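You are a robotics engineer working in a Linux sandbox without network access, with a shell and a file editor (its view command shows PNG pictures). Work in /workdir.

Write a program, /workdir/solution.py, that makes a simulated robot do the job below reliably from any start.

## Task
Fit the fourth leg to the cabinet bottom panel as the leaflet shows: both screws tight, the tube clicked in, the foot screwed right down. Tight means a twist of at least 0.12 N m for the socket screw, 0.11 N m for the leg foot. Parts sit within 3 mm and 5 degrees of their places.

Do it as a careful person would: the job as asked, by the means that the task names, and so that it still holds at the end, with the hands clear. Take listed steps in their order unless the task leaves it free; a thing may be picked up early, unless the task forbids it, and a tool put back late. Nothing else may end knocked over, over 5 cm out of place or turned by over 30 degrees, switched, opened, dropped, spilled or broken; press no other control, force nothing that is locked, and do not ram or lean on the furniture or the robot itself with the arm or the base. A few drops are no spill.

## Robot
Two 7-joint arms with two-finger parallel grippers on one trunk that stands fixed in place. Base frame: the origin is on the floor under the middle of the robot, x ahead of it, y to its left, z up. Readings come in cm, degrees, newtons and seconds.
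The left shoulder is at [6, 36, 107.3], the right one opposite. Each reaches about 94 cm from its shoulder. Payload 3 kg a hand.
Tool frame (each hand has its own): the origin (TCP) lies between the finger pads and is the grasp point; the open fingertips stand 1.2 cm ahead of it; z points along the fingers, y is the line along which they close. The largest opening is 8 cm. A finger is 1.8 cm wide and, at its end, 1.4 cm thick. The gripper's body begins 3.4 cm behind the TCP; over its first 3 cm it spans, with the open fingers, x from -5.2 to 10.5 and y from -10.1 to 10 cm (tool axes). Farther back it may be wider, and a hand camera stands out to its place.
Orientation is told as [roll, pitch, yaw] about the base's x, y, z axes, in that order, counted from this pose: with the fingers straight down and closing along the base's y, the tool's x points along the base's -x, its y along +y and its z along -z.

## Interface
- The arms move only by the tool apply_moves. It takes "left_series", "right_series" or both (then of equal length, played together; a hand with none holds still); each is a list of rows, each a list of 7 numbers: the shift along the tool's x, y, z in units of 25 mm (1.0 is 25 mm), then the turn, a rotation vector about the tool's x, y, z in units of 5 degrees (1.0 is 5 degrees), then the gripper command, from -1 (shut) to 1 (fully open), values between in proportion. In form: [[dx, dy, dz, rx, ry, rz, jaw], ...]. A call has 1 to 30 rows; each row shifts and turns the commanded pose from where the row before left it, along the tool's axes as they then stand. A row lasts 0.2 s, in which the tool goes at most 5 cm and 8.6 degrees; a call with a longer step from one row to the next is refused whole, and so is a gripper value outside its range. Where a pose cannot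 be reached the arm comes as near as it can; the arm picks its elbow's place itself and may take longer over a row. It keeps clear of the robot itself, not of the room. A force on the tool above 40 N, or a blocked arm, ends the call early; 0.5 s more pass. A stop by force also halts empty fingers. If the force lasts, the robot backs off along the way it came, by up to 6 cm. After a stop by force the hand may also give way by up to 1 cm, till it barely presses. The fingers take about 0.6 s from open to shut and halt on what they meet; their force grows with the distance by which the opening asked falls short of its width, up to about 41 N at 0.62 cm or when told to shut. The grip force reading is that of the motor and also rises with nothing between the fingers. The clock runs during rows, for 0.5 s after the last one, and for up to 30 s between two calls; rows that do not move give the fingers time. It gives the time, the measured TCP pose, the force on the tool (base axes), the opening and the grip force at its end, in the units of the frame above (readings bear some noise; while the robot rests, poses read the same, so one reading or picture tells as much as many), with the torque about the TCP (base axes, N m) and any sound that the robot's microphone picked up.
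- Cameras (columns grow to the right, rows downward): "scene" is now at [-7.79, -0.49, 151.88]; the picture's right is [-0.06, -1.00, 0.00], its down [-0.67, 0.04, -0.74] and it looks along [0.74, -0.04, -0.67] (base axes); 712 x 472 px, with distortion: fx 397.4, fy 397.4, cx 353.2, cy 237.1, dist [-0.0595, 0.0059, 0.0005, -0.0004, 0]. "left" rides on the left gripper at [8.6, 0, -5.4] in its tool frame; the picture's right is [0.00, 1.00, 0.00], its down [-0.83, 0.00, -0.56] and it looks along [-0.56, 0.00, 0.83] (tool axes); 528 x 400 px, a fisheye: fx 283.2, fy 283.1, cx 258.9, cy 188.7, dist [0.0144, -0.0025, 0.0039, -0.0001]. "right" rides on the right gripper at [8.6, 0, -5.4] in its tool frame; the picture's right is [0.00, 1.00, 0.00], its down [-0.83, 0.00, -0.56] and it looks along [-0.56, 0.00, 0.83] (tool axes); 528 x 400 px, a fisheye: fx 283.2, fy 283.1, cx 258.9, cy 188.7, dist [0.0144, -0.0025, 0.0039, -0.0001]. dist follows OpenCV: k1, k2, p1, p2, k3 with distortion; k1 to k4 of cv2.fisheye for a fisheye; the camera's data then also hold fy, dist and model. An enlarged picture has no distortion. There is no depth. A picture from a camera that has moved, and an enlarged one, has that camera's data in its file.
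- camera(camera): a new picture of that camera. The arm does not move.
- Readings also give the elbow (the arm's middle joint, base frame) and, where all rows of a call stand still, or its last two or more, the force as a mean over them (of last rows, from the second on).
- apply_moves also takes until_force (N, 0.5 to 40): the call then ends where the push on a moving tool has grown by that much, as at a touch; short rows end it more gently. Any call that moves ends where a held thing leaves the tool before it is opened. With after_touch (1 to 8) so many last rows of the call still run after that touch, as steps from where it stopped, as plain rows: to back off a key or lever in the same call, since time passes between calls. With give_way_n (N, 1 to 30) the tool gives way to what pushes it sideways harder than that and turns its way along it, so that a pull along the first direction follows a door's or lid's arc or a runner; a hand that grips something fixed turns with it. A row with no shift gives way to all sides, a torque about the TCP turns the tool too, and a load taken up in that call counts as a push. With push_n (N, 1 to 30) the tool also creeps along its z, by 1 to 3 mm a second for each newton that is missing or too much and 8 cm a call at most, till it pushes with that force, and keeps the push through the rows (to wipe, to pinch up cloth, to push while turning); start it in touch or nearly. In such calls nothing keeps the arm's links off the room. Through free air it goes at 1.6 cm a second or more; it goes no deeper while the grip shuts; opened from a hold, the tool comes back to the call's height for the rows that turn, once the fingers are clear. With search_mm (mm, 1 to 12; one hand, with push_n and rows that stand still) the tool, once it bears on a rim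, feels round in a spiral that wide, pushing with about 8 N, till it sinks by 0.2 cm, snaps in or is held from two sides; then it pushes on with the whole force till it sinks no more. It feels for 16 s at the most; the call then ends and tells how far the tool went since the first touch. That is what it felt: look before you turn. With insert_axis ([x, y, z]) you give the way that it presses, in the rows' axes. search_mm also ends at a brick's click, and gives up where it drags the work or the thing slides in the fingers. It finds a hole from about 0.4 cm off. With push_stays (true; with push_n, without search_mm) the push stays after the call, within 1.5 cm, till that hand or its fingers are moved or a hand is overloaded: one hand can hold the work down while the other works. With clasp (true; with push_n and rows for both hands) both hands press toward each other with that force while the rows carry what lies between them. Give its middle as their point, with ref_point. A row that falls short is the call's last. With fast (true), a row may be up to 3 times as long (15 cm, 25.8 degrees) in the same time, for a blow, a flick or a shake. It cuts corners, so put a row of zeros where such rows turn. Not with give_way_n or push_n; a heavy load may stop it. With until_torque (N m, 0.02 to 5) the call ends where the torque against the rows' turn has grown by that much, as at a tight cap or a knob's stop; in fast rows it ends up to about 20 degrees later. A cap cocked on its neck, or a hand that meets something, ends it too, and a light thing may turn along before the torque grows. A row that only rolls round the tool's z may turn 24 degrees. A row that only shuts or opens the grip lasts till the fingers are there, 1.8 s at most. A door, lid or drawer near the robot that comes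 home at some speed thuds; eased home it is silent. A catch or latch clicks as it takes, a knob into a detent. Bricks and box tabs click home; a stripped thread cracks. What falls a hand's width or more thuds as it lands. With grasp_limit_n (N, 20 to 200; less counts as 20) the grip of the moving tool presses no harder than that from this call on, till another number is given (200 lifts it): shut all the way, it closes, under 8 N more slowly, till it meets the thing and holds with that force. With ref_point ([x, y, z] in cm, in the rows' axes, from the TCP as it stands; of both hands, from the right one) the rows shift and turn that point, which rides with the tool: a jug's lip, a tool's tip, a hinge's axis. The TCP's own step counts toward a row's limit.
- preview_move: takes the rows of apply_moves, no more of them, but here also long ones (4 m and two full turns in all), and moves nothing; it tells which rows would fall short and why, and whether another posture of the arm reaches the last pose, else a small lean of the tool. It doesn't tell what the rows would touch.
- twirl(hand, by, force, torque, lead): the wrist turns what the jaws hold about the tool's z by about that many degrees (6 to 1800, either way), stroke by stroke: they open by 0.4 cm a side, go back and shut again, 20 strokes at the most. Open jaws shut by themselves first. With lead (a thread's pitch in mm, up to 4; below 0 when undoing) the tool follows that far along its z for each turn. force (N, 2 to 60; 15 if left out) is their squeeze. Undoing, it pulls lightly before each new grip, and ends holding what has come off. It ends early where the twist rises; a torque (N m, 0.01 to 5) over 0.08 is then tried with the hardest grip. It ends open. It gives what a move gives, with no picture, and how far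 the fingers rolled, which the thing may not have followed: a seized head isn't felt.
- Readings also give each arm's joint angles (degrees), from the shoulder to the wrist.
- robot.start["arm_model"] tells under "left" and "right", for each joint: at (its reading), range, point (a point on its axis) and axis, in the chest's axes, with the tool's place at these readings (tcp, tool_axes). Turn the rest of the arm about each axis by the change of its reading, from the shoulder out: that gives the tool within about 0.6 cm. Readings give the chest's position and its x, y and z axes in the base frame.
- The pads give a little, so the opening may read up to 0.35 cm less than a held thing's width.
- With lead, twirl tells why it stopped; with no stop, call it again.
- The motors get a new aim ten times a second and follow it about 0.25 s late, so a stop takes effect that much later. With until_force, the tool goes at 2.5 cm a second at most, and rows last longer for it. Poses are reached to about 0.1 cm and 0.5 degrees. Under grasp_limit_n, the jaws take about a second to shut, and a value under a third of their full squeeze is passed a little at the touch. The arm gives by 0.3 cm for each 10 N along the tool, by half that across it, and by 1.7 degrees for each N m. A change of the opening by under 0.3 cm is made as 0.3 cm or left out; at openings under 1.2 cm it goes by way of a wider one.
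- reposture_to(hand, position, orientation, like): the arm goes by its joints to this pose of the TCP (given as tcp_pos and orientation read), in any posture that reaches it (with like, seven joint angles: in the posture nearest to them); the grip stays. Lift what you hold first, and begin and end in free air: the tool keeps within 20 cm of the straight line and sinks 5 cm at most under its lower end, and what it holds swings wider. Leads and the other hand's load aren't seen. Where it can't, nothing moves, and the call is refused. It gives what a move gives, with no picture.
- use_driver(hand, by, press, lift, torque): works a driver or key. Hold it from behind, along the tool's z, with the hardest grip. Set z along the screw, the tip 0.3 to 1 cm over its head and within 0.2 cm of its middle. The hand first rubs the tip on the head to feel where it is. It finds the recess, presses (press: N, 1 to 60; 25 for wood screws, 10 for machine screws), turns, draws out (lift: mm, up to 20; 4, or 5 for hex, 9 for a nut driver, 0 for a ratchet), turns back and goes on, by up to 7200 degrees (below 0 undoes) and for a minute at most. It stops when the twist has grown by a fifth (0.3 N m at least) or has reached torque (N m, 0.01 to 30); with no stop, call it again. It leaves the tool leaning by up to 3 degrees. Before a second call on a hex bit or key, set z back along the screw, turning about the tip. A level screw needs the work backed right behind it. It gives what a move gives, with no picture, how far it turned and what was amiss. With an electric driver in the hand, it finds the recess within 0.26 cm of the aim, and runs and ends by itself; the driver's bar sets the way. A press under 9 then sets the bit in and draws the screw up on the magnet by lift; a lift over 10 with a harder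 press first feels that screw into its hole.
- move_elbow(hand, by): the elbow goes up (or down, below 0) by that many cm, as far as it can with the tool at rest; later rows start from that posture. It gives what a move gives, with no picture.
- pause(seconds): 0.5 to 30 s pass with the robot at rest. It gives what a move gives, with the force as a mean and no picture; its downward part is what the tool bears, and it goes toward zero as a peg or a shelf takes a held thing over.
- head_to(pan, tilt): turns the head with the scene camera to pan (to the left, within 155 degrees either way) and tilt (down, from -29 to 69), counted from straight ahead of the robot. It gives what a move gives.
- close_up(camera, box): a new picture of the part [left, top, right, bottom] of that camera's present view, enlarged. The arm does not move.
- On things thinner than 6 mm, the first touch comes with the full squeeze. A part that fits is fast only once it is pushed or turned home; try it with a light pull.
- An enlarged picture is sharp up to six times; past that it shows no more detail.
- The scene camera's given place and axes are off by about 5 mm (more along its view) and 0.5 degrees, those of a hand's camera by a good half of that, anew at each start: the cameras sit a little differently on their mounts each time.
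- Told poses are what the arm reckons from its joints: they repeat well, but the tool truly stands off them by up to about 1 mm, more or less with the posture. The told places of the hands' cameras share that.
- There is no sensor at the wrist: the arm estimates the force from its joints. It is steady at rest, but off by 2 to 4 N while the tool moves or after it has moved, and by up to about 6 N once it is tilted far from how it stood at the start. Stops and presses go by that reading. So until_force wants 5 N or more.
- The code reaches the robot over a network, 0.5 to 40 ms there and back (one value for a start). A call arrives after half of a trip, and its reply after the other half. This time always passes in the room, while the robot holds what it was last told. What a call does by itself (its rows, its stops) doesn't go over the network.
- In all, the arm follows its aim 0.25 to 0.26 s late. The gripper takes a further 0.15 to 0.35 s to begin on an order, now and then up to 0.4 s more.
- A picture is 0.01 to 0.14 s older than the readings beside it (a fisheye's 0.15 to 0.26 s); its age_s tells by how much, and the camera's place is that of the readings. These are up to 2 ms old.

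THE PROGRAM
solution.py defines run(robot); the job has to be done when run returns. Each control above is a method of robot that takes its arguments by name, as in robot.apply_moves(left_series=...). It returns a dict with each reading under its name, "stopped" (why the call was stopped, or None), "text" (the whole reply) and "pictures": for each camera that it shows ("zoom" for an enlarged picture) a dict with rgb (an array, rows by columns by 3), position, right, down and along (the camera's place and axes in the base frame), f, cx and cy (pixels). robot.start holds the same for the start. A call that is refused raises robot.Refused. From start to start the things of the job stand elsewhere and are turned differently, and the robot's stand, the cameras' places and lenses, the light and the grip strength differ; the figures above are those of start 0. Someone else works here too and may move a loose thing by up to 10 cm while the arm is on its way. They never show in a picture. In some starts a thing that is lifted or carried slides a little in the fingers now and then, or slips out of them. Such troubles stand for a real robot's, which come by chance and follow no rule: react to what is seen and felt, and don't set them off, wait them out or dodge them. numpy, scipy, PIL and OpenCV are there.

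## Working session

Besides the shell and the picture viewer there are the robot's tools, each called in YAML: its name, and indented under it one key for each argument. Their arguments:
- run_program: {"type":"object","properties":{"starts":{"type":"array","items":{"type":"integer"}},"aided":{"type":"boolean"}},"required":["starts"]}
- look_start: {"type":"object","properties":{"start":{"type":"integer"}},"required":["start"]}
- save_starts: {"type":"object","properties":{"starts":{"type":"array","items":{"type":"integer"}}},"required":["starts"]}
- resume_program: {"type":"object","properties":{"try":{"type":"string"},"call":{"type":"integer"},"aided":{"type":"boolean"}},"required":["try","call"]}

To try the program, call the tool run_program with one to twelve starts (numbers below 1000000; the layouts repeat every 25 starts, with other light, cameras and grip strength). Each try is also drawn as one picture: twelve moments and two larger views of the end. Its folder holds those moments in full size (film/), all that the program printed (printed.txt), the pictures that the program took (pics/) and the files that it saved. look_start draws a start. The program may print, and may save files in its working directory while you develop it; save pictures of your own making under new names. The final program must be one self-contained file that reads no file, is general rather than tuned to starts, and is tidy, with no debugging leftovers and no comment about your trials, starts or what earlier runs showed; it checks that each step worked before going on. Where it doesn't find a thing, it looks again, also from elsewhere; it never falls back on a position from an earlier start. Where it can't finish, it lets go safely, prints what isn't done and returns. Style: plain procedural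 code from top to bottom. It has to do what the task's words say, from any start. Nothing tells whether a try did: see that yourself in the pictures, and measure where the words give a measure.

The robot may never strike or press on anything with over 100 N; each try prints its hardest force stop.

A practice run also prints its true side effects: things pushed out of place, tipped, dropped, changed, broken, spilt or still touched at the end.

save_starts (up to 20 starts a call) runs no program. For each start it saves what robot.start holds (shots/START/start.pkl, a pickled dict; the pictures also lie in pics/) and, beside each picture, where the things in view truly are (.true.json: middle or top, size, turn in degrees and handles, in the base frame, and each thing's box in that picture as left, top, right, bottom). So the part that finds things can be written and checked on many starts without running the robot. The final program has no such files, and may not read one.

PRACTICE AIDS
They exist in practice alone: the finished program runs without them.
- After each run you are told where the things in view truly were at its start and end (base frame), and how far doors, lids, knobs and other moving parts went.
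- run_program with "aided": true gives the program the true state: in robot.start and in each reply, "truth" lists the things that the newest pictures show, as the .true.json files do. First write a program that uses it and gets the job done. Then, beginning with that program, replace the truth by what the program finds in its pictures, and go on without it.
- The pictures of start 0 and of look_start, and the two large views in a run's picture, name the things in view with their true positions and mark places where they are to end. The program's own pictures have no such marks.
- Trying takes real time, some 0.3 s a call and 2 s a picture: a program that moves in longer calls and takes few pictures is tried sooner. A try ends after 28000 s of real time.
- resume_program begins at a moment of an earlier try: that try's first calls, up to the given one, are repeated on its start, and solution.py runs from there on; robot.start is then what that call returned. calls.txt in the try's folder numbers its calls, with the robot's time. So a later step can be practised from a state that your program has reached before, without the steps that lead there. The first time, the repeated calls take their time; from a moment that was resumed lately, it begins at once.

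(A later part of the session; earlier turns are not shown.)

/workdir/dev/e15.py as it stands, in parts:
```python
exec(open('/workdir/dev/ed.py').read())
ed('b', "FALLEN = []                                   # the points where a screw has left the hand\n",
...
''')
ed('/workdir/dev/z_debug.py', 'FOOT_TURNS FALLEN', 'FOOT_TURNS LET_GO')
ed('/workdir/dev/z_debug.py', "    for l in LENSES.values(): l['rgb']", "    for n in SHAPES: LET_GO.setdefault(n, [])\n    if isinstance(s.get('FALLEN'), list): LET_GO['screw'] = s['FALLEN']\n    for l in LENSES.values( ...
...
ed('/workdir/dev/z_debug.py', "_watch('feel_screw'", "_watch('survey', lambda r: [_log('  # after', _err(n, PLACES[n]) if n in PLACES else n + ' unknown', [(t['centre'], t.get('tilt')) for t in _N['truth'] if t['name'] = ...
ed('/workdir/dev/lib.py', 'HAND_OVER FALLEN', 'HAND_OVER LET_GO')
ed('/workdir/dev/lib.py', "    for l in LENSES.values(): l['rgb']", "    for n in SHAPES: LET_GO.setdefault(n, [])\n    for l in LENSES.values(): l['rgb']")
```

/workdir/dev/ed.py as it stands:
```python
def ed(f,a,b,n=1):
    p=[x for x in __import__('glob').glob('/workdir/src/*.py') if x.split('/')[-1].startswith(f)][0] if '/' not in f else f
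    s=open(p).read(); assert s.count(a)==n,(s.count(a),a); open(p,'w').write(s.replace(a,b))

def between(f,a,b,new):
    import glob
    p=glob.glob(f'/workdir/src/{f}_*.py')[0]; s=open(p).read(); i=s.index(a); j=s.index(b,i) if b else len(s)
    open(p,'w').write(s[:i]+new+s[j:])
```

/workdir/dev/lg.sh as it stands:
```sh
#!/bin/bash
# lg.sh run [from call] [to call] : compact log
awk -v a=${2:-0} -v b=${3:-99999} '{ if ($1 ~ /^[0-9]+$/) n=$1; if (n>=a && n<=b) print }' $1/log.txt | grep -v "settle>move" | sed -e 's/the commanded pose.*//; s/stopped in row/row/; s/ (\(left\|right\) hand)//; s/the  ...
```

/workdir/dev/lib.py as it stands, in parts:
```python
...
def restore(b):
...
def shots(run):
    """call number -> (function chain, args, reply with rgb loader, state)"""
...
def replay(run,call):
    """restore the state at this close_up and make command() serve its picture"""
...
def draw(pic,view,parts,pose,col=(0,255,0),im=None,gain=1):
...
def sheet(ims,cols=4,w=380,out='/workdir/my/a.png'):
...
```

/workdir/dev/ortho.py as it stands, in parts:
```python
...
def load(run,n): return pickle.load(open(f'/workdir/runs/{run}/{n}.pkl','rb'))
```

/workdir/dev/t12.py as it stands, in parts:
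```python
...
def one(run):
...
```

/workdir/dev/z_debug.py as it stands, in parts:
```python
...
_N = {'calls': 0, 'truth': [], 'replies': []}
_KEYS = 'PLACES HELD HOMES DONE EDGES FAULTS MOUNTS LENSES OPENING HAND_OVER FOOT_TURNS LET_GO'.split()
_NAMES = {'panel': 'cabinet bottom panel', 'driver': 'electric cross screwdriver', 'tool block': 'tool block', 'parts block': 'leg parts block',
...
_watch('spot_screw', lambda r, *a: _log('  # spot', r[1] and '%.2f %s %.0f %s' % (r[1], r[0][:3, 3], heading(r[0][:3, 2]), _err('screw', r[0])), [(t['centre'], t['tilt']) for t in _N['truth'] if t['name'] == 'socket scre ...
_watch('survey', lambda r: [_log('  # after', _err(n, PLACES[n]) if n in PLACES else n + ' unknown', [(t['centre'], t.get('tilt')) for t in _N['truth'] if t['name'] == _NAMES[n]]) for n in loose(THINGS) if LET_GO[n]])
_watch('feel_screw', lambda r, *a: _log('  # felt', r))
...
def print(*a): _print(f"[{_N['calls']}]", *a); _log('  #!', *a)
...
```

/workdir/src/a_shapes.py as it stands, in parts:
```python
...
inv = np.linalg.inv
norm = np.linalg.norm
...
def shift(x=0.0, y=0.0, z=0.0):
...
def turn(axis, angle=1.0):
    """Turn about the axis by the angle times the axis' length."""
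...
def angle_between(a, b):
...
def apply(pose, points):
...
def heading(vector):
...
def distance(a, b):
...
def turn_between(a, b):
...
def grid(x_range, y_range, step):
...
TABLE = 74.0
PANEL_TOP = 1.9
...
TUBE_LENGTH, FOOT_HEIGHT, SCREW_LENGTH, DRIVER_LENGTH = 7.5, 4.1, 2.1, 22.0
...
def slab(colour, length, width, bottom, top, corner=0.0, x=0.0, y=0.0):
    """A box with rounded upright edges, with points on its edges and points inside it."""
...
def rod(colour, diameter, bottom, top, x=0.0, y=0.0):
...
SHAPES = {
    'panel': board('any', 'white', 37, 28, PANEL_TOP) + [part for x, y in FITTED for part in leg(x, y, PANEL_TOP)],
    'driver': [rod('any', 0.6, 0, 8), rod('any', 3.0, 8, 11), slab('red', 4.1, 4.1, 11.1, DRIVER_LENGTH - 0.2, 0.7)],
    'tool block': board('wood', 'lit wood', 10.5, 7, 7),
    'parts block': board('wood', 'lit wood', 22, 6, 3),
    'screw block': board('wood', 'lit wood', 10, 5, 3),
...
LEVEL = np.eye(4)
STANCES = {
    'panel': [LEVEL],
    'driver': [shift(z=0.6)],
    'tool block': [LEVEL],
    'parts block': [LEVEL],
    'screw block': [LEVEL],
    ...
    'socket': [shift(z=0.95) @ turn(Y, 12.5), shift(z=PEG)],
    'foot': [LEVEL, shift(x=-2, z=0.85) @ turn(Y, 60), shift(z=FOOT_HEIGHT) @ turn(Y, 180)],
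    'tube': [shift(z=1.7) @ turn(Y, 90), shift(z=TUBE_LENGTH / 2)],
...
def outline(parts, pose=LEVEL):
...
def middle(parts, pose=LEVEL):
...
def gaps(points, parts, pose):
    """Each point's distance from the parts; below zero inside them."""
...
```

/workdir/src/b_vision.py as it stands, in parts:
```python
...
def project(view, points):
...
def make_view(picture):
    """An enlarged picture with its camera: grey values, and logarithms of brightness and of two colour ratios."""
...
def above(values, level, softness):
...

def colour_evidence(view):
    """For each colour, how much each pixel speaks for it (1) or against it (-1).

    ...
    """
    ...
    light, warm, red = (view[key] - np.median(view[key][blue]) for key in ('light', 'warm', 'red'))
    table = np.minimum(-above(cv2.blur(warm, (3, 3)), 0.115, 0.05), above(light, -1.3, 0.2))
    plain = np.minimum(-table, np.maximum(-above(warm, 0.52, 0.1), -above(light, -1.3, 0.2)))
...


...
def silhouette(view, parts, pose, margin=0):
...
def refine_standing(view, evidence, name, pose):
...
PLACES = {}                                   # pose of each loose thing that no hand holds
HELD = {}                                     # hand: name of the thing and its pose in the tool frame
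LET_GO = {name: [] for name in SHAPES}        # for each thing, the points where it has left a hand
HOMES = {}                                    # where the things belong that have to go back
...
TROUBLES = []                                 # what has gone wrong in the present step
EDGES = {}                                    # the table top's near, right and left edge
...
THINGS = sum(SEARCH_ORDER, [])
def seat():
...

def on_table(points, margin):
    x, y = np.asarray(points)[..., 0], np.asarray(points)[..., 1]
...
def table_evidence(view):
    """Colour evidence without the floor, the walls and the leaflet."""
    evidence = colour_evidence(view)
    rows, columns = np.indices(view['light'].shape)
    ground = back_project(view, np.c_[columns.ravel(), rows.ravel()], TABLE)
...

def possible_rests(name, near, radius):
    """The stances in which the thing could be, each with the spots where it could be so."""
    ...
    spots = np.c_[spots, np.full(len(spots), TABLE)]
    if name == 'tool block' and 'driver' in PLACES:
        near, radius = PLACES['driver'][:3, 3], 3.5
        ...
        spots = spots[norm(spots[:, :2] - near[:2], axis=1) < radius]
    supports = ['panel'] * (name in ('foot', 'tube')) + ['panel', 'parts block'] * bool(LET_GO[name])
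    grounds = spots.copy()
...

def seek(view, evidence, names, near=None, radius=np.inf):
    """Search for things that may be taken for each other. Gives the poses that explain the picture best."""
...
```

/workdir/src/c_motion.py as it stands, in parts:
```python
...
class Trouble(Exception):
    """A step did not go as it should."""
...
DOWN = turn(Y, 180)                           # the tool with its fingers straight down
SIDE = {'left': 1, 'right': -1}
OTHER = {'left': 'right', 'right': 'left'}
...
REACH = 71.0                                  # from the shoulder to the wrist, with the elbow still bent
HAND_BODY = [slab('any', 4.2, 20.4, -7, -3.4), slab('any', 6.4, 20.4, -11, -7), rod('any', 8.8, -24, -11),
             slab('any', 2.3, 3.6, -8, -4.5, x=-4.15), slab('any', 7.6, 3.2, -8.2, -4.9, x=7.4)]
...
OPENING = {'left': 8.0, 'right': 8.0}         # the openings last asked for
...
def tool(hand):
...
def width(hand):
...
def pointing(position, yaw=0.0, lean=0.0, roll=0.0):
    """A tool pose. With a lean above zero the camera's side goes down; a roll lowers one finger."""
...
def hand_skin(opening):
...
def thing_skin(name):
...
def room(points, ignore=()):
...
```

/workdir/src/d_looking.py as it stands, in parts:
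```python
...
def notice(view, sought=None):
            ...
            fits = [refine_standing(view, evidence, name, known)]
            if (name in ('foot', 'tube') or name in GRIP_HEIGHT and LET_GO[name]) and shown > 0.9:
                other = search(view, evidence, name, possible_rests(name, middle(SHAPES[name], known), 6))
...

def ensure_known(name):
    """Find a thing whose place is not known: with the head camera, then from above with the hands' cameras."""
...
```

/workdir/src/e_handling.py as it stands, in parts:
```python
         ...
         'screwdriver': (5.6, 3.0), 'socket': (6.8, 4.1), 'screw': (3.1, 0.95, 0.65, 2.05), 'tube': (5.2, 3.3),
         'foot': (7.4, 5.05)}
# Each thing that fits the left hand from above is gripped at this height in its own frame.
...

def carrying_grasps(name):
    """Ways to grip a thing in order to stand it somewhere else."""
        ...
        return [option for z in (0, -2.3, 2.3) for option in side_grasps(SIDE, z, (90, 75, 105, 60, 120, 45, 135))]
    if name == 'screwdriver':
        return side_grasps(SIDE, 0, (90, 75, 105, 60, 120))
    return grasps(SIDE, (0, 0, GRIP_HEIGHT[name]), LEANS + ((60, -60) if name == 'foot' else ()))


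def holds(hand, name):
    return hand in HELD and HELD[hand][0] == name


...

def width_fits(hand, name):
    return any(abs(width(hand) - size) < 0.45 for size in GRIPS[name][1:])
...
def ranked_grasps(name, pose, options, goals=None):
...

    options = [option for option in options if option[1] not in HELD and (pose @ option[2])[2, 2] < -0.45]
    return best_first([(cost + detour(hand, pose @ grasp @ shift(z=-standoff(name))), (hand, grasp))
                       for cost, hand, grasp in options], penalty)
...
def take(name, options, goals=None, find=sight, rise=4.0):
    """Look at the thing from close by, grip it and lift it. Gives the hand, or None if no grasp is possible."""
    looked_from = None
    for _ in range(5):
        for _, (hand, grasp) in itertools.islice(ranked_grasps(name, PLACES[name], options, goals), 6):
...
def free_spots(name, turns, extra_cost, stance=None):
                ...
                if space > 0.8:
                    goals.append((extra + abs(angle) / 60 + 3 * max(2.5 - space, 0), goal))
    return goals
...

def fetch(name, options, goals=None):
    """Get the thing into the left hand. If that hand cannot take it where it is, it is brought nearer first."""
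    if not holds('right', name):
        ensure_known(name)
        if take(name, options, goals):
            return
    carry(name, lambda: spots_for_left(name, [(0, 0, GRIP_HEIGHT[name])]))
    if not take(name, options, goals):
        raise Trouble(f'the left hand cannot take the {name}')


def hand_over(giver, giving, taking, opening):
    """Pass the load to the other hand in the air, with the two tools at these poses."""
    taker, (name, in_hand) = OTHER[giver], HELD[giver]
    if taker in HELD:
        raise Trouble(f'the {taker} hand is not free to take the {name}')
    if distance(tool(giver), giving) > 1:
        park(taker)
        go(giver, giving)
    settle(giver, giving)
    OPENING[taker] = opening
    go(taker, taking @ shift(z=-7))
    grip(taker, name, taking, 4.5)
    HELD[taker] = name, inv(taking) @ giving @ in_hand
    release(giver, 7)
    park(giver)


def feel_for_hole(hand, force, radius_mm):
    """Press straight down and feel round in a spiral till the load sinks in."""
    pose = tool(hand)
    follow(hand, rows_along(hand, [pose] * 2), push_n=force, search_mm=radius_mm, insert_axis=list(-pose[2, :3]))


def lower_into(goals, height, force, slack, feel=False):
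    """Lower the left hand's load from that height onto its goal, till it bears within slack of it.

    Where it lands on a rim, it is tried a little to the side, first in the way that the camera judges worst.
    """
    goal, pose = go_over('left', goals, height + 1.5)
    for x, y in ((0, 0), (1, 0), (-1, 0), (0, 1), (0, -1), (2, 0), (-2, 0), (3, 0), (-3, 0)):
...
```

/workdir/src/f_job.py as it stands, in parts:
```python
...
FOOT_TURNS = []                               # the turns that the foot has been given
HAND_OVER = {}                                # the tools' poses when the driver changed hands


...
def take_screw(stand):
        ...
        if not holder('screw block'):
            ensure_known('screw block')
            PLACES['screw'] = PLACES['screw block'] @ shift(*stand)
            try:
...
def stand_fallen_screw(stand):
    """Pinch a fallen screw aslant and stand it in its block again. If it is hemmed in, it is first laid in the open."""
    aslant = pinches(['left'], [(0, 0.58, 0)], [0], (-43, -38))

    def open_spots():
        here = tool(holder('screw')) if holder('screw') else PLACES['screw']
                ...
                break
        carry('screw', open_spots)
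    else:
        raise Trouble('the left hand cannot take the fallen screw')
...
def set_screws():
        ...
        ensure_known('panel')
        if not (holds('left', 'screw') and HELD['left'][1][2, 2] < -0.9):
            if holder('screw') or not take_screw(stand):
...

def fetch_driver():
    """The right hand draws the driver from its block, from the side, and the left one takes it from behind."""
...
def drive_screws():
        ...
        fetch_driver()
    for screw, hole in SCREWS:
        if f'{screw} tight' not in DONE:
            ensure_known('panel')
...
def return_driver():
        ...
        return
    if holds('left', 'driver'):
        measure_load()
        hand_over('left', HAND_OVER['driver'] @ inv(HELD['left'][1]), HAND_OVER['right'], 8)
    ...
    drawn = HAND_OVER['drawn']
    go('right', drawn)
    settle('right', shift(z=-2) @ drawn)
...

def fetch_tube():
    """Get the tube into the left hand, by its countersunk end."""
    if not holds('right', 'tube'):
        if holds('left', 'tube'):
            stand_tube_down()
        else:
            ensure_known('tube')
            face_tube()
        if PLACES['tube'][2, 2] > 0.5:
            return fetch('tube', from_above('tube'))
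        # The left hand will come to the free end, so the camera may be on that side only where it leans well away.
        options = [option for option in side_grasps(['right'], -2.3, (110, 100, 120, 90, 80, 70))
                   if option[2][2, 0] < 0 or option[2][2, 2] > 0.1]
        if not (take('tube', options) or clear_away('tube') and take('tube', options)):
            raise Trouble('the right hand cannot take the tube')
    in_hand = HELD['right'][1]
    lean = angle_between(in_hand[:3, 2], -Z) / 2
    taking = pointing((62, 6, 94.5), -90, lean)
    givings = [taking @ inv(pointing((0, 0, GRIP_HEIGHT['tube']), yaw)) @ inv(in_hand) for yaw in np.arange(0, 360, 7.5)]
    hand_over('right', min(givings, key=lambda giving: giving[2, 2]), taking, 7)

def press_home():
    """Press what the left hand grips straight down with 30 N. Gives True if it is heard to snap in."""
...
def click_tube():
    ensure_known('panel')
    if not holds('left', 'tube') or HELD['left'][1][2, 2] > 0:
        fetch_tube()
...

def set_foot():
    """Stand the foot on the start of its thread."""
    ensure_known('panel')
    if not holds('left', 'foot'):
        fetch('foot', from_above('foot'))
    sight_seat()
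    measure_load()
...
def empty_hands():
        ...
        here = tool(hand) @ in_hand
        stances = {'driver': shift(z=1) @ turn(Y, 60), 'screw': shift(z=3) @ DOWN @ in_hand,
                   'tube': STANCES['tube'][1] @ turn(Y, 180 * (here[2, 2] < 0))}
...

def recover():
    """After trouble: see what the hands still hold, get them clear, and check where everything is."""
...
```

```bash
cd /workdir; W=170 dev/lg.sh runs/041_start138 108 152 | grep -v "# " | cut -c1-150; python3 - <<'EOF'
import pickle
for n,name,k,r,s in pickle.load(open('/workdir/runs/041_start138/replies.pkl','rb')):
    if r.get('heard'): print(n,name,r['heard'])
    if n in (149,150): print(n, r.get('right_elbow'), r.get('left_elbow'), r.get('right_joint angles'))
EOF
```

```text
108 t121 fetch_tube>take>move R [ 77.93 -30.78 79.93] [ 0 -20 61] F[ 0 0 -2] w3.28 j[ -6 37 36 -86]
110 t123 hand_over>go>travel R [61.82 2.18 92.24] [ 0 -55 90] F[2 0 0] w3.28 j[ 28 69 38 -123]
113 t127 hand_over>go>travel L [62.06 11.87 98.33] [ -1 -55 -89] F[ 0 0 -1] w7.06 j[ 43 57 49 -119]
115 t130 hand_over>grip>move L [62.01 6.03 94.46] [ 0 -55 -90] F[ 0 1 -1] w7.06 j[ 44 59 39 -121]
116 t132 hand_over>grip>set_opening L [62.05 6.04 94.47] [ 0 -55 -90] F[0 0 0] w3.32 j[ 44 59 39 -121]
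117 t133 hand_over>release>set_opening R [62.05 2.24 92.18] [ 0 -55 90] F[0 0 1] w5.18 j[ 26 70 38 -122]
118 t134 hand_over>release>move R [62.06 -3.46 96.17] [ 0 -55 90] F[ 2 1 -1] w5.18 j[ 25 68 45 -121]
120 t137 park>go>travel R [ 39.88 -54.98 104.01] [ 0 0 90] F[ 0 1 -1] w5.18 j[ 2 1 56 -120]
122 t140 sight_seat>go_to_any>travel L [77.19 5.82 87.7 ] [ 0 0 -90] F[-2 0 0] w3.32 j[ 4 -4 62 -66]
124 t141 click_tube>sight_seat>look close_up
126 t142 show_load>go_to_any>travel L [82.81 25.72 83.76] [ 0 0 -60] F[0 0 0] w3.32 j[ -2 2 60 -53]
128 t144 measure_load>show_load>look close_up
130 t146 lower_into>go_over>travel L [77.13 10.89 85.65] [ -1 1 -60] F[0 0 1] w3.32 j[ 0 0 59 -41]
133 t150 click_tube>lower_into>move L [77.19 10.87 83.55] [ 0 1 -60] F[ 2 -1 -1] w3.32 j[ 0 -1 57 -40] |stopped: row 11: TOUCH; 
134 t154 click_tube>lower_into>feel_for_hole L [77.16 10.83 81.95] [ 0 1 -60] F[ 1 -1 4] w3.32 j[ 0 -1 56 -40] |stopped: row 2: it sank and bears agai
135 t158 click_tube>press_home L [77.23 10.8 81.86] [ 0 1 -60] F[-1 1 6] w3.32 j[ 0 -1 56 -40] |stopped: row 18: TOUCH; 
136 t160 click_tube>release>set_opening L [77.22 10.81 81.85] [ 0 1 -60] F[0 0 1] w5.22 j[ 0 -1 56 -40]
137 t161 click_tube>release>move L [77.24 10.76 87.62] [ 0 1 -60] F[-1 0 0] w5.22 j[ 0 -1 61 -40]
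#STEP stand the foot on its thread call 137
139 t167 park>go>travel L [ 40.08 55.03 103.96] [ 0 0 -60] F[ 0 -1 0] w5.22 j[-19 -10 57 -81]
141 t171 lift>take>travel R [63.78 -7.05 86.3 ] [ 0 0 80] F[ 0 1 -1] w7.38 j[ 25 -20 45 -41]
143 t172 take>sight>look close_up
145 t174 lift>take>travel R [63.85 -7.48 86.26] [ 0 0 80] F[ 0 0 -1] w7.38 j[ 25 -20 45 -41]
148 t178 take>grip>move R [63.77 -7.61 76.31] [ 0 0 80] F[-1 1 -1] w7.38 j[ 20 -25 36 -38]
149 t180 take>grip>set_opening R [63.75 -7.59 76.33] [ 0 0 80] F[-2 0 -2] w6.0 j[ 20 -25 35 -38]
150 t181 lift>take>move R [63.76 -7.68 80.3 ] [ 0 0 80] F[-2 2 -3] w6.0 j[ 22 -23 38 -39] |heard: thud
152 t182 set_down>go_over>travel R [ 68.74 -21.08 78.26] [ 0 0 80] F[ 1 1 -3] w6.0 j[ 20 -23 37 -52]
135 apply_moves snap
149 [33.5, -29.9, 123.8] [-1.68, 37.5, 139.0] [6.7, 45.7, 20.1, 103.0, -25.2, 35.3, -38.2]
150 apply_moves thud
150 [32.09, -30.5, 126.1] [-1.68, 37.5, 139.0] [5.2, 41.0, 22.1, 104.7, -23.3, 38.4, -39.4]
```

```bash
cd /workdir; cat > dev/t19.py <<'EOF'
exec(open('/workdir/dev/lib.py').read())
restore(open('/workdir/runs/041_start138/state_137_9.pkl','rb').read())
print(PLACES['foot'], middle(SHAPES['foot'],PLACES['foot']), EDGES)
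print(PLACES['parts block'][:3,3], heading(PLACES['parts block'][:3,0]))
print(len(list(ranked_grasps('foot',PLACES['foot'],carrying_grasps('foot')))))
g=spots_for_left('foot', [(0, 0, GRIP_HEIGHT['foot'])]); print(len(g), sum(c<np.inf for c,_ in g))
S=shots('041/138'); print([(n,v[0]) for n,v in S.items()][:4])
n=list(S)[0]
cam,pic,tr=replay('041/138',n)
restore(open('/workdir/runs/041_start138/state_137_9.pkl','rb').read())
v=make_view(pic); v['pose']=v['pose']@FAULTS['scene']
im=draw(pic,v,SHAPES['foot'],PLACES['foot']); c=project(v,[60,-13,75]).astype(int)
im0=pic['rgb'][...,::-1].copy()
cam,pic2,tr=replay('041/138',143)
sheet([cv2.resize(x[max(c[1]-60,0):c[1]+60,c[0]-60:c[0]+60],None,fx=4,fy=4) for x in (im0,im)]+[pic2['rgb'][...,::-1].copy()],3,380)
EOF
python3 dev/t19.py
```

```text
[[ -0.71  -0.7    0.    59.6 ]
 [ -0.7    0.71   0.   -12.38]
 [ -0.     0.    -1.    78.1 ]
 [  0.     0.     0.     1.  ]] [ 59.6  -12.38  76.05] {'near': np.float64(55.598126552668234), 'right': np.float64(-49.586132800336614), 'left': np.float64(71.37924601994482)}
[ 63.2  -10.48  74.  ] 79.77683422458416
0
155 155
[(7, 'find_things>survey>look'), (11, 'find_things>align_head_camera>sight_holes>look'), (15, 'calibrate_hand_camera>sight_holes>look'), (19, 'calibrate_hand_camera>sight_holes>look')]
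```

View /workdir/my/a.png

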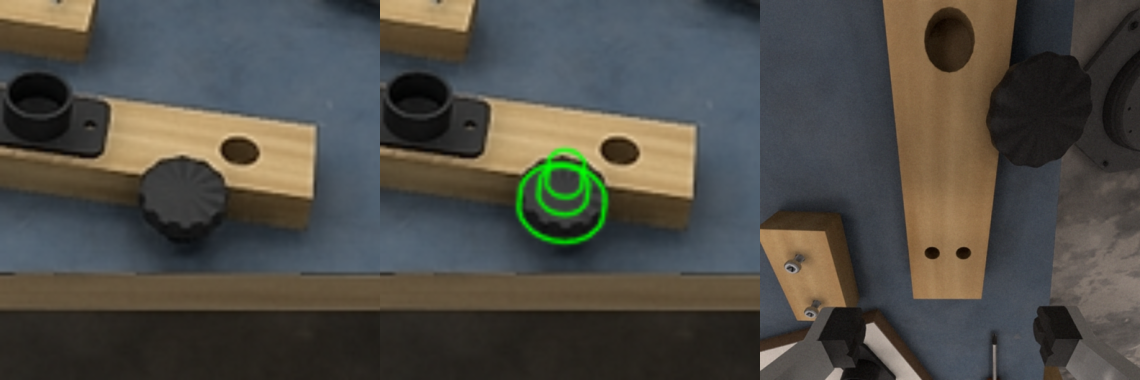

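```bash
cd /workdir; python3 - <<'EOF'
import pickle,glob,json
for n,name,k,r,s in pickle.load(open('/workdir/runs/041_start141/replies.pkl','rb')):
    if 119<=n<=130: print(n,name,r.get('time_s'),[t['centre'] for t in r.get('truth',[]) if t['name']=='leg tube'])
L={}
for f in sorted(glob.glob('shots/*/pics/*scene*.true.json')+glob.glob('shots/*/*scene*.true.json')):
    s=int(f.split('/')[1]); T=json.load(open(f)); T=T if isinstance(T,list) else T.get('things',T)
    L[s%25]=[(t['name'][4:],t['centre'][:2],t.get('tilt')) for t in T if t['name'] in('leg foot','leg tube')]
for k in sorted(L): print(k,L[k])
EOF
```

```text
119 preview_move None [[80.6, -41.5, 79.7]]
120 apply_moves 150.1 [[19.6, 19.7, 3.4]]
121 apply_moves 151.8 [[9.3, 53.6, 1.7]]
122 preview_move None [[9.1, 54.1, 1.7]]
123 apply_moves 155.3 [[-2.7, 87.7, 1.7]]
124 close_up None [[-2.8, 87.7, 1.7]]
125 close_up None [[-3.1, 88.6, 1.7]]
126 preview_move None [[-3.2, 89.0, 1.7]]
127 apply_moves 159.5 [[-3.2, 89.1, 1.7]]
128 pause 160.5 [[-3.2, 89.1, 1.7]]
129 close_up None [[-3.2, 89.1, 1.7]]
130 preview_move None [[-3.2, 89.1, 1.7]]
0 [('tube', [88.7, -39.9], 90), ('foot', [64.3, -39.0], 60)]
1 [('tube', [90.0, -36.8], 90), ('foot', [75.0, -36.9], 0)]
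2 [('tube', [79.9, -19.9], 90), ('foot', [61.9, -32.6], 0)]
3 [('tube', [76.7, -30.9], 90), ('foot', [59.1, -22.8], 0)]
4 [('tube', [85.7, -25.8], 90), ('foot', [59.5, -24.4], 0)]
5 [('tube', [80.1, -23.1], 90), ('foot', [67.6, -26.8], 0)]
6 [('tube', [81.3, -19.5], 90), ('foot', [60.0, -18.1], 0)]
7 [('tube', [80.6, -8.2], 90), ('foot', [65.7, -18.0], 60)]
8 [('tube', [81.1, -19.2], 90), ('foot', [61.6, -26.0], 0)]
9 [('tube', [77.9, -22.0], 90), ('foot', [60.4, -17.6], 0)]
10 [('tube', [81.2, -27.5], 90), ('foot', [72.3, -15.9], 60)]
11 [('tube', [83.0, -27.2], 90), ('foot', [71.6, -29.4], 60)]
12 [('tube', [79.5, -18.9], 90), ('foot', [75.4, -27.3], 0)]
13 [('tube', [79.1, -28.4], 90), ('foot', [58.0, -13.0], 5)]
14 [('tube', [76.6, -23.5], 90), ('foot', [64.1, -32.0], 0)]
15 [('tube', [80.7, -15.9], 0), ('foot', [72.9, -19.9], 60)]
16 [('tube', [80.5, -41.6], 90), ('foot', [69.4, -42.4], 0)]
17 [('tube', [82.6, -31.1], 90), ('foot', [64.7, -39.2], 60)]
18 [('tube', [72.5, -26.3], 90), ('foot', [66.2, -29.1], 0)]
19 [('tube', [79.9, -16.1], 90), ('foot', [61.0, -28.4], 0)]
20 [('tube', [79.5, -10.3], 90), ('foot', [58.3, -21.0], 60)]
21 [('tube', [80.1, -15.7], 90), ('foot', [62.0, -18.1], 60)]
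22 [('tube', [77.2, -32.1], 90), ('foot', [60.1, -21.8], 0)]
23 [('tube', [78.8, -24.5], 90), ('foot', [60.7, -30.3], 0)]
24 [('tube', [88.8, -33.0], 90), ('foot', [65.2, -34.4], 0)]
```

```bash
cd /workdir; cat > dev/t19.py <<'EOF'
exec(open('/workdir/dev/lib.py').read())
S=shots('040/132'); L=[(n,v[0]) for n,v in S.items() if 'driver' in v[0]]; print(L)
ims=[replay('040/132',n)[1]['rgb'][...,::-1].copy() for n,_ in L[:3]]
S=shots('041/140'); L=[n for n,v in S.items() if 'take>sight' in v[0]]; print(L)
for run,n in (('041/140',L[-1]),('041/142',[n for n,v in shots('041/142').items() if 'take>sight' in v[0]][-1])):
    cam,pic,tr=replay(run,n); v=look(cam,np.array([[70,0,75.]])); ev=table_evidence(v)
    ims.append(draw(pic,v,SHAPES['socket'],PLACES['socket'])); print(refine_standing(v,ev,'socket',PLACES['socket'])[1])
ims.append(cv2.cvtColor((ev['black']*127+128).astype(np.uint8),cv2.COLOR_GRAY2BGR))
sheet(ims,3,340)
EOF
python3 dev/t19.py
```

```text
[(242, 'drive_screws>fetch_driver>sight_tool_block>sight>look'), (246, 'drive_screws>fetch_driver>take>check_driver>sight>look'), (270, 'drive_screws>fetch_driver>measure_load>show_load>look')]
[15, 60, 84, 108, 116, 124, 132]
0.5958446777690044
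0.39989615893442415
```

View /workdir/my/a.png

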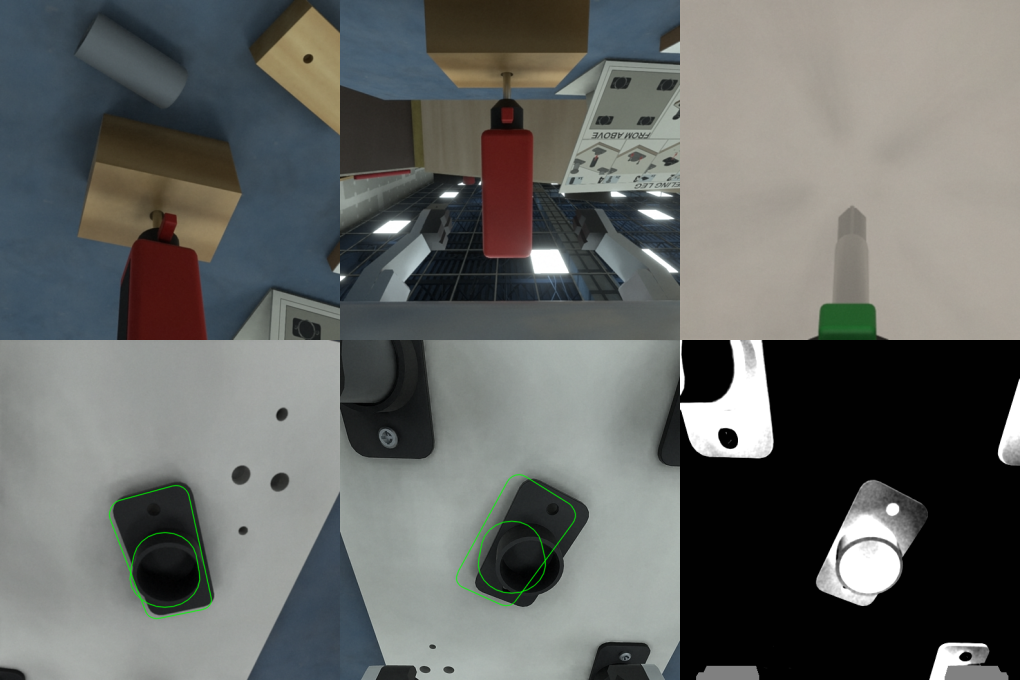

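```bash
cd /workdir; cat > dev/t20.py <<'EOF'
exec(open('/workdir/dev/lib.py').read())
for run in sorted(glob.glob('/workdir/runs/04[01]_*'))+sorted(glob.glob('/workdir/runs/035_*')):
    S=shots(run); out=[]
    for n in [n for n,v in S.items() if 'sight_holes' in v[0]][:5]:
        cam,pic,tr=replay(run,n); v=look(cam,np.array([[70,0,75.]]))
        top=silhouette(v,[slab('any',35,26,PANEL_TOP,PANEL_TOP)],PLACES['panel'])
        out_=~v['hidden']
        for k,p in PLACES.items(): out_&=~silhouette(v,SHAPES[k],p,25)
        if top.mean()>.1 and out_.mean()>.04: out.append([np.median(v[k][top])-np.median(v[k][out_]) for k in('light','warm','red')])
    if out: print(run[-12:],np.median(out,0),np.ptp(out,axis=0))
EOF
python3 dev/t20.py
```

```text
040_start131 [0.81 0.34 0.16] [0.2  0.03 0.02]
040_start132 [0.82 0.31 0.15] [0.17 0.04 0.02]
040_start134 [0.62 0.32 0.15] [0.15 0.37 0.17]
040_start135 [0.87 0.33 0.16] [0.28 0.06 0.03]
040_start136 [0.9  0.32 0.15] [0.24 0.03 0.02]
040_start137 [0.92 0.32 0.16] [0.28 0.05 0.03]
041_start138 [0.9  0.32 0.15] [0.2  0.04 0.02]
041_start139 [0.94 0.31 0.15] [0.29 0.03 0.02]
041_start140 [0.7  0.33 0.16] [0.28 0.02 0.01]
041_start141 [0.69 0.32 0.15] [0.19 0.01 0.  ]
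041_start142 [0.97 0.32 0.16] [0.41 0.06 0.03]
041_start143 [0.97 0.33 0.16] [0.22 0.04 0.02]
035_start122 [0.89 0.33 0.16] [0.2  0.04 0.02]
035_start123 [0.93 0.31 0.15] [0.29 0.04 0.02]
035_start124 [0.88 0.32 0.16] [0.23 0.05 0.03]
035_start125 [0.99 0.32 0.16] [0.32 0.04 0.03]
035_start127 [0.65 0.32 0.15] [0.23 0.01 0.01]
035_start128 [0.97 0.31 0.15] [0.27 0.04 0.02]
035_start129 [0.89 0.34 0.17] [0.2  0.03 0.02]
035_start130 [0.87 0.32 0.15] [0.21 0.04 0.02]
```

```bash
cd /workdir; cat > dev/e16.py <<'EOF'
exec(open('/workdir/dev/ed.py').read())
# colours judged against the panel
between('b', 'def colour_evidence(view):', "    table = np.minimum(-above(cv2.blur", '''def colour_evidence(view, panel):
    """For each colour, how much each pixel speaks for it (1) or against it (-1).

    Colours are judged against the blue table top, which takes out the light's strength and cast.
    Where the white panel, whose mask is given, fills much of the picture, the table's colour is inferred from it.
    """
    if panel.mean() > 0.4:
        ground, offsets = panel, (0.85, 0.32, 0.155)
    else:
        smooth = cv2.blur(view['warm'], (7, 7))
        lit = (view['light'] > np.median(view['light'][~panel]) - 0.7) & ~view['hidden']
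        ground, offsets = lit & (smooth < np.percentile(smooth[lit], 4) + 0.08), (0, 0, 0)
    light, warm, red = (view[key] - np.median(view[key][ground]) + offset for key, offset in zip(('light', 'warm', 'red'), offsets))
''')
ed('b', "    evidence = colour_evidence(view)\n", """    panel = np.zeros_like(view['hidden'])
    if 'panel' in PLACES:
        panel = silhouette(view, SHAPES['panel'][1:2], PLACES['panel']) & ~silhouette(view, SHAPES['panel'][2:], PLACES['panel'])
    evidence = colour_evidence(view, panel & ~view['hidden'])
""")
ed('a', "    'driver': [rod('any', 0.6, 0, 8), rod('any', 3.0, 8, 11), slab(", "    'driver': [rod('any', 0.6, 0, 8), rod('any', 2.0, 8, 9), rod('black', 3.0, 9, 11),\n               slab(")
ed('a', "    'driver': [shift(z=0.6)],\n", "    'driver': [shift(z=0.6), shift(x=-14, z=2.05) @ turn(Y, 90)],\n")
ed('a', "shift(x=-2, z=0.85) @ turn(Y, 60), shift(z=FOOT_HEIGHT) @ turn(Y, 180)],", "shift(x=-2, z=0.85) @ turn(Y, 60), shift(x=-2, z=2.5) @ turn(Y, 90),\n             shift(z=FOOT_HEIGHT) @ turn(Y, 180)],")
ed('b', "    if name == 'tool block' and 'driver' in PLACES:", "    if name == 'tool block' and 'driver' in PLACES and upright('driver'):")
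ed('b', "def on_table(points, margin):", '''def upright(name):
    return PLACES[name][2, 2] > 0.7


def on_table(points, margin):''')
between('b', "    supports = ['panel'] * (name", "def seek(", '''    grounds = spots + np.outer(ground_heights(spots, name), Z) if name in ('foot', 'tube') or LET_GO[name] else spots
    rests = [(stance, grounds) for stance in STANCES[name]]
    if name == 'driver':
        return [(STANCES[name][0], spots)] + rests[1:] * bool(LET_GO[name])
    if name == 'socket' and 'parts block' in PLACES:
        off_block = gaps(spots, SHAPES['parts block'], PLACES['parts block'])
        in_holes = [(LEVEL, spots[off_block < 1] + 3 * Z)]
        if not LET_GO[name]:
            return in_holes + [(STANCES[name][0], spots[off_block > 4])]
        if 'panel' in PLACES:
            in_holes.append((LEVEL, grounds[norm(grounds - seat()[:3, 3], axis=1) < 1.5]))
        return in_holes + rests
    return rests


''')
ed('b', "def possible_rests(", '''def ground_heights(points, name):
    """For each point, the height over the table of the top that the thing would lie on there."""
    heights = np.zeros(len(points))
    for support, height in (('panel', PANEL_TOP), ('parts block', 3 * bool(LET_GO[name]))):
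        if support in PLACES and support != name:
            heights[gaps(points * [1, 1, 0] + TABLE * Z, SHAPES[support][:1], PLACES[support]) <= 0.01] = height
    return heights


def possible_rests(''')
ed('d', "            if (name in ('foot', 'tube') or name in GRIP_HEIGHT and LET_GO[name]) and shown > 0.9:",
        "            if (name in ('foot', 'tube') or name == sought and LET_GO[name] and name != 'panel') and shown > 0.9:")
ed('d', "def ensure_known(name):", '''def inspect(name):
    """Look down on the thing with the nearer hand's camera, which tells better how it lies."""
    point = middle(SHAPES[name], PLACES[name])
    hand = 'right' if point[1] < 5 else 'left'
    park(OTHER[hand])
    go_to_any(hand, view_poses(point, (0, 0, 18 if name == 'driver' else 12)))
    sight(hand, name)


def ensure_known(name):''')
ed('e', "'foot': (7.4, 5.05)}", "'foot': (7.4, 5.05, 2.05)}")
ed('e', "def carrying_grasps(name):", '''def stud_grasps(hands, leans):
    """Ways to grip the foot by its stud."""
    return [(cost, hand, DOWN @ grasp) for cost, hand, grasp in grasps(hands, (0, 0, -0.5), leans, back=0.1)]


def carrying_grasps(name):''')
ed('e', "    if name == 'screwdriver':\n        return side_grasps(SIDE, 0, (90, 75, 105, 60, 120))\n", """    if name == 'screwdriver':
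        return side_grasps(SIDE, 0, (90, 75, 105, 60, 120))
    if name == 'driver':
        return [option for z in (15.5, 13.5, 18.5) for option in grasps(SIDE, (-0.7, 0, z), (90, 75, 105, 120, 135), [0])
                + grasps(SIDE, (-0.7, 0, z), (-90, -75, -105, -120, -60, -45), [180])]
    if name == 'foot' and PLACES[name][2, 2] < -0.5:
        return stud_grasps(SIDE, LEANS)
""")
ed('e', "def width_fits(hand, name):", '''def holds_from_above(name):
    return holds('left', name) and HELD['left'][1][2, 2] < -0.9


def width_fits(hand, name):''')
ed('e', "    options = [option for option in options if option[1] not in HELD and (pose @ option[2])[2, 2] < -0.45]\n", "    options = [option for option in options if (pose @ option[2])[2, 2] < -0.45]\n")
ed('e', "    looked_from = None\n", "    options = [option for option in options if option[1] not in HELD]\n    looked_from = None\n")
ed('e', "                    goals.append((extra + abs(angle) / 60 + 3 * max(2.5 - space, 0), goal))", """                    rolling_off = max(EDGES['near'] + 10 - spot[0], 0) / 4 * (name in ('foot', 'tube'))
                    goals.append((extra + abs(angle) / 60 + 3 * max(2.5 - space, 0) + rolling_off, goal))""")
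between('e', "def fetch(name, options, goals=None):", "def feel_for_hole", '''def fetch(name, options, goals=None):
    """Get the thing into the left hand. If that hand cannot take it where it is, it is brought nearer first."""
    if not holder(name):
        ensure_known(name)
        if take(name, options, goals):
            return
    carry(name, lambda: spots_for_left(name, [(0, 0, GRIP_HEIGHT[name])]))
    if not take(name, options, goals):
        raise Trouble(f'the left hand cannot take the {name}')


def lay_out(name, options, stance):
    """Lay the thing in the open, in that stance, so that one of the grasps becomes possible."""
    def spots():
        here = tool(holder(name)) if holder(name) else PLACES[name]
        goals = free_spots(name, range(-180, 180, 45), lambda goal: 0, stance)
        goals += [(0, goal) for spot in grid((-8, 9), (-8, 9), 4) for yaw in range(0, 360, 45) if name != 'driver'
                  and room(around((goal := PLACES['panel'] @ shift(*spot, PANEL_TOP) @ turn(Z, yaw) @ stance)[:3, 3]
                                  * [1, 1, 0] + (TABLE + 4) * Z, [3, 3, 0]), [name]) > 1.5]
        goals = [(cost + distance(goal, here) / 8, goal) for cost, goal in goals
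                 if stretch(options[0][1], pointing(goal[:3, 3])) < REACH + 10]
        return list(itertools.islice(best_first(goals, lambda goal: next(ranked_grasps(name, goal, options), [np.inf])[0]), 150))

    carry(name, spots)


def take_anyhow(name, options, stance, at_once=True):
    """Take the thing by one of the grasps. Where it lies badly for these, it is first laid in the open."""
    if not (at_once and not holder(name) and take(name, options)):
        lay_out(name, options, stance)
        if not take(name, options):
            raise Trouble(f'the {options[0][1]} hand cannot take the {name}')


def hand_over(giver, pairs):
    """Pass the load to the other hand, low and well over the table in case it falls. Gives the two tools' poses.

    Each pair has poses for the giving and the taking tool. It is shifted and turned to where there is room.
    """
    taker, (name, in_hand) = OTHER[giver], HELD[giver]
    opening = GRIPS[name][0]
    if taker in HELD:
        raise Trouble(f'the {taker} hand is not free to take the {name}')
    options = []
    for giving, taking in pairs:
        points = outline(SHAPES[name], giving @ in_hand)
        bottom = points[points[:, 2].argmin()]
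        if gaps(apply(taking, hand_skin(opening)), HAND_BODY, giving).min() > 0.5:
            for (x, y), height, angle in itertools.product(grid((64, 81), (-20, 21), 4), (3, 6, 9, 13, 18), range(-30, 31, 15)):
                motion = shift(x, y, TABLE + height) @ turn(Z, angle) @ shift(*-bottom)
                options.append((height / 2 + max(76 - x, 0) / 2 + abs(angle) / 20, (motion @ giving, motion @ taking)))

    def penalty(pair):
        if max(stretch(giver, pair[0]), stretch(taker, pair[1])) > REACH - 2:
            return np.inf
        return (strain(giver, [shift(z=-1) @ pair[0]], width(giver), HELD[giver])
                + sum(strain(hand, [shift(z=-1) @ pose @ shift(z=-back) for back in (0, 7)], opening)
                      for hand, pose in zip((giver, taker), pair)))

    for _, (giving, taking) in itertools.islice(best_first(options, penalty), 6):
        park(taker)
        OPENING[taker] = opening
        if travel(giver, giving):
            settle(giver, giving)
            if travel(taker, taking @ shift(z=-7), then=[taking]):
                break
    else:
        raise Trouble(f'the hands find no place to pass the {name}')
    grip(taker, name, taking, 4.5)
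    HELD[taker] = name, inv(taking) @ giving @ in_hand
    release(giver, 7)
    park(giver)
    return giving, taking


def pass_to_left():
    """The right hand has the tube or the foot by its lower end. The left one takes it by the upper end."""
    name, in_hand = HELD['right']
    lean = angle_between(in_hand[:3, 2], -Z) / 2
    pairs = []
    for taking in (pointing((0, 0, 0), -90, lean), pointing((0, 0, 0), 90, -lean)):
        givings = [taking @ inv(pointing((0, 0, GRIP_HEIGHT[name]), yaw)) @ inv(in_hand) for yaw in np.arange(0, 360, 7.5)]
        pairs.append((min(givings, key=lambda giving: giving[2, 2]), taking))
    hand_over('right', pairs)


''')
between('f', "    def open_spots():", "    ensure_known('screw block')\n    for _ in range(3):", "")
ed('f', "        carry('screw', open_spots)\n", "        lay_out('screw', aslant, shift(z=0.5) @ STANCES['screw'][0])\n")
ed('f', "[0], (-43, -38))\n\n", "[0], (-43, -38))\n")
ed('f', "        if not (holds('left', 'screw') and HELD['left'][1][2, 2] < -0.9):", "        if not holds_from_above('screw'):")
ed('f', "HAND_OVER = {}                                # the tools' poses when the driver changed hands\n",
        "DRIVER_GRASP = pointing((-1, 0, 14.6), 0, 62)  # how the right hand holds the driver\nDRAWN = {}                                    # the right tool's pose, and its grasp, with the driver just out of its block\n")
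between('f', "def fetch_driver():", "    for screw, hole in SCREWS:\n        if f'{screw} tight'", '''def draw_driver():
    ensure_known('tool block')
    sight_tool_block()
    options = [(abs(yaw) / 5, 'right', turn(Z, yaw) @ DRIVER_GRASP) for yaw in range(-10, 21, 5)]
    if not take('driver', options, find=check_driver, rise=0):
        raise Trouble('the right hand cannot take the driver')
    DRAWN.update(tool=shift(z=9) @ tool('right'), grasp=inv(HELD['right'][1]))
    move('right', DRAWN['tool'], step=1.5)


def take_driver():
    """Get the driver into the right hand, from the side. Gives True if it has come straight out of its block."""
    if holds('right', 'driver') and turn_between(inv(HELD['right'][1]), DRIVER_GRASP) < 12:
        return False
    flat = False
    if not holder('driver'):
        ensure_known('driver')
        if upright('driver'):
            draw_driver()
            return True
        inspect('driver')
        handle = outline(SHAPES['driver'][-1:], PLACES['driver'])
        flat = np.ptp(ground_heights(handle, 'driver')) == 0 and room(apply(PLACES['driver'], thing_skin('driver')), ['driver']) > -0.3
    take_anyhow('driver', [(0, 'right', DRIVER_GRASP)], STANCES['driver'][1], flat)
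    return False


def fetch_driver():
    """The left hand takes the driver from behind, out of the right one."""
    drawn = take_driver()
    giving = pointing((0, 0, 0), 35, 62)
    giving, taking = hand_over('right', [(giving, pointing(apply(giving @ HELD['right'][1], [0, 0, 19.8]), 35 - 180))])
    measure_load()
    if drawn:
        DRAWN['grasp'] = inv(taking @ HELD['left'][1]) @ giving


def drive_screws():
    if not holds_from_above('driver'):
        fetch_driver()
''')
between('f', "    if holds('left', 'driver'):\n        measure_load()", "    go('right', drawn)", '''    if holds_from_above('driver'):
        measure_load()
        taking = pointing((0, 0, 0), 35, 62)
        hand_over('left', [(taking @ inv(HELD['left'][1] @ DRAWN['grasp']), taking)])
    elif not holds('right', 'driver'):
        if not holder('driver'):
            ensure_known('driver')
            if upright('driver'):
                del HOMES['driver']
                return
        take_driver()
    drawn = DRAWN['tool']
''')
between('f', "def fetch_tube():", "def press_home():", '''def fetch_tube():
    """Get the tube into the left hand, by its countersunk end."""
    # The left hand will come to the free end, so the camera may be on that side only where it leans well away.
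    options = [option for option in side_grasps(['right'], -2.3, (110, 100, 120, 90, 80, 70))
               if option[2][2, 0] < 0 or option[2][2, 2] > 0.1]
    if holds('left', 'tube') and HELD['left'][1][2, 2] > 0.9:
        stand_tube_down()
    elif not holder('tube'):
        ensure_known('tube')
        face_tube()
    if not holder('tube') and upright('tube'):
        return fetch('tube', from_above('tube'))
    if not (holds('right', 'tube') and any(np.allclose(inv(grasp), HELD['right'][1]) for *_, grasp in options)):
        standing = not holder('tube') and PLACES['tube'][2, 2] < -0.5
        take_anyhow('tube', options, STANCES['tube'][1] @ DOWN if standing else STANCES['tube'][0])
    pass_to_left()


''')
ed('f', "    if not holds('left', 'tube') or HELD['left'][1][2, 2] > 0:", "    if not holds_from_above('tube'):")
ed('f', '''def set_foot():
    """Stand the foot on the start of its thread."""
    ensure_known('panel')
    if not holds('left', 'foot'):
        fetch('foot', from_above('foot'))
''', '''def fetch_foot():
    """Get the foot into the left hand. One that lies on its face is turned over by the right hand."""
    if not holder('foot'):
        ensure_known('foot')
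        inspect('foot')
    if (HELD[holder('foot')][1] if holder('foot') else DOWN @ PLACES['foot'])[2, 2] < 0.4:
        return fetch('foot', from_above('foot'))
    take_anyhow('foot', stud_grasps(['right'], (-58,)), STANCES['foot'][-1])
    pass_to_left()


def set_foot():
    """Stand the foot on the start of its thread."""
    ensure_known('panel')
    if not holds_from_above('foot'):
        fetch_foot()
''')
between('f', "        stances = {'driver': shift(z=1)", "def recover():", '''        stances = {'screw': [shift(z=3) @ DOWN @ in_hand], 'tube': STANCES['tube'] + [STANCES['tube'][1] @ DOWN],
                   'driver': [STANCES['driver'][1] if hand == 'right' else shift(z=1) @ turn(Y, 60)]}.get(name, STANCES[name])
        set_down(hand, [goal for stance in stances
                        for goal in free_spots(name, range(-180, 180, 45), lambda goal: distance(goal, here) / 20, stance)])


''')
ed('/workdir/dev/z_debug.py', 'OPENING HAND_OVER', 'OPENING DRAWN')
ed('/workdir/dev/lib.py', 'OPENING HAND_OVER', 'OPENING DRAWN')
ed('/workdir/dev/z_debug.py', "for n in loose(THINGS) if LET_GO[n]])", "for n in loose(THINGS) if LET_GO[n] and TROUBLES and n in TROUBLES[-1].split()])")
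EOF
python3 dev/e16.py; grep -n "HAND_OVER\|colour_evidence" src/* dev/t12.py; cat dev/t12.py
```

```text
src/b_vision.py:51:def colour_evidence(view, panel):
src/b_vision.py:343:    evidence = colour_evidence(view, panel & ~view['hidden'])
"""first survey of each run, from scratch, against the truth"""
import sys,glob,multiprocessing as mp
NAMES = {'panel': 'cabinet bottom panel', 'driver': 'electric cross screwdriver', 'tool block': 'tool block', 'parts block': 'leg parts block',
          'screw block': 'screw block', 'screwdriver': 'cross screwdriver', 'socket': 'leg socket', 'foot': 'leg foot', 'tube': 'leg tube'}
def one(run):
    G={}; exec(open('/workdir/dev/lib.py').read(),G); import time,numpy as np
    S=G['shots'](run); c=min(S)
    if 'find_things' not in S[c][0]: return None
    cam,pic,tr=G['replay'](run,c); G['park']=lambda h:None
    t0=time.time(); G['survey'](); out=[]; P=G['PLACES']
    T={t['name']:t for t in tr}
    if not T: return None
    mid=lambda n:G['apply'](P[n],[0,0,.85]) if n=='socket' else G['middle'](G['SHAPES'][n],P[n])
    off=mid('panel')-T[NAMES['panel']]['centre']; off[2]=0; worst=0
    for n,k in NAMES.items():
        if n not in P: out.append(f'{n} MISSING'+('' if k in T else '(hidden)')); continue
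        if k not in T: continue
        e=mid(n)-off-T[k]['centre']; e=np.linalg.norm(e[:2 if n=='driver' else 3]); worst=max(worst,e if e<1.5 else 0)
        a=abs(G['wrap'](G['heading'](P[n][:3,0])-T[k]['yaw'],180)) if 'block' in n or n in('panel','socket') else 0
        if e>1.5 and n!='driver' or a>10: out.append(f'{n} {e:.1f}cm {a:.0f}deg')
    return run.split('/')[-1],out,round(time.time()-t0,1),round(worst,2)
if __name__=='__main__':
    runs={r.split('start')[-1]:r for r in sorted(glob.glob('/workdir/runs/*_start*')) if glob.glob(r+'/state_2_0.pkl') and glob.glob(r+'/replies.pkl')}
    R=[r for r in mp.Pool(2).map(one,list(runs.values())) if r]
    for r in R:
        if r[1]: print(r)
    print(len(R),'runs; time',sum(r[2] for r in R)/len(R),'worst',sorted(r[3] for r in R)[-8:])
```

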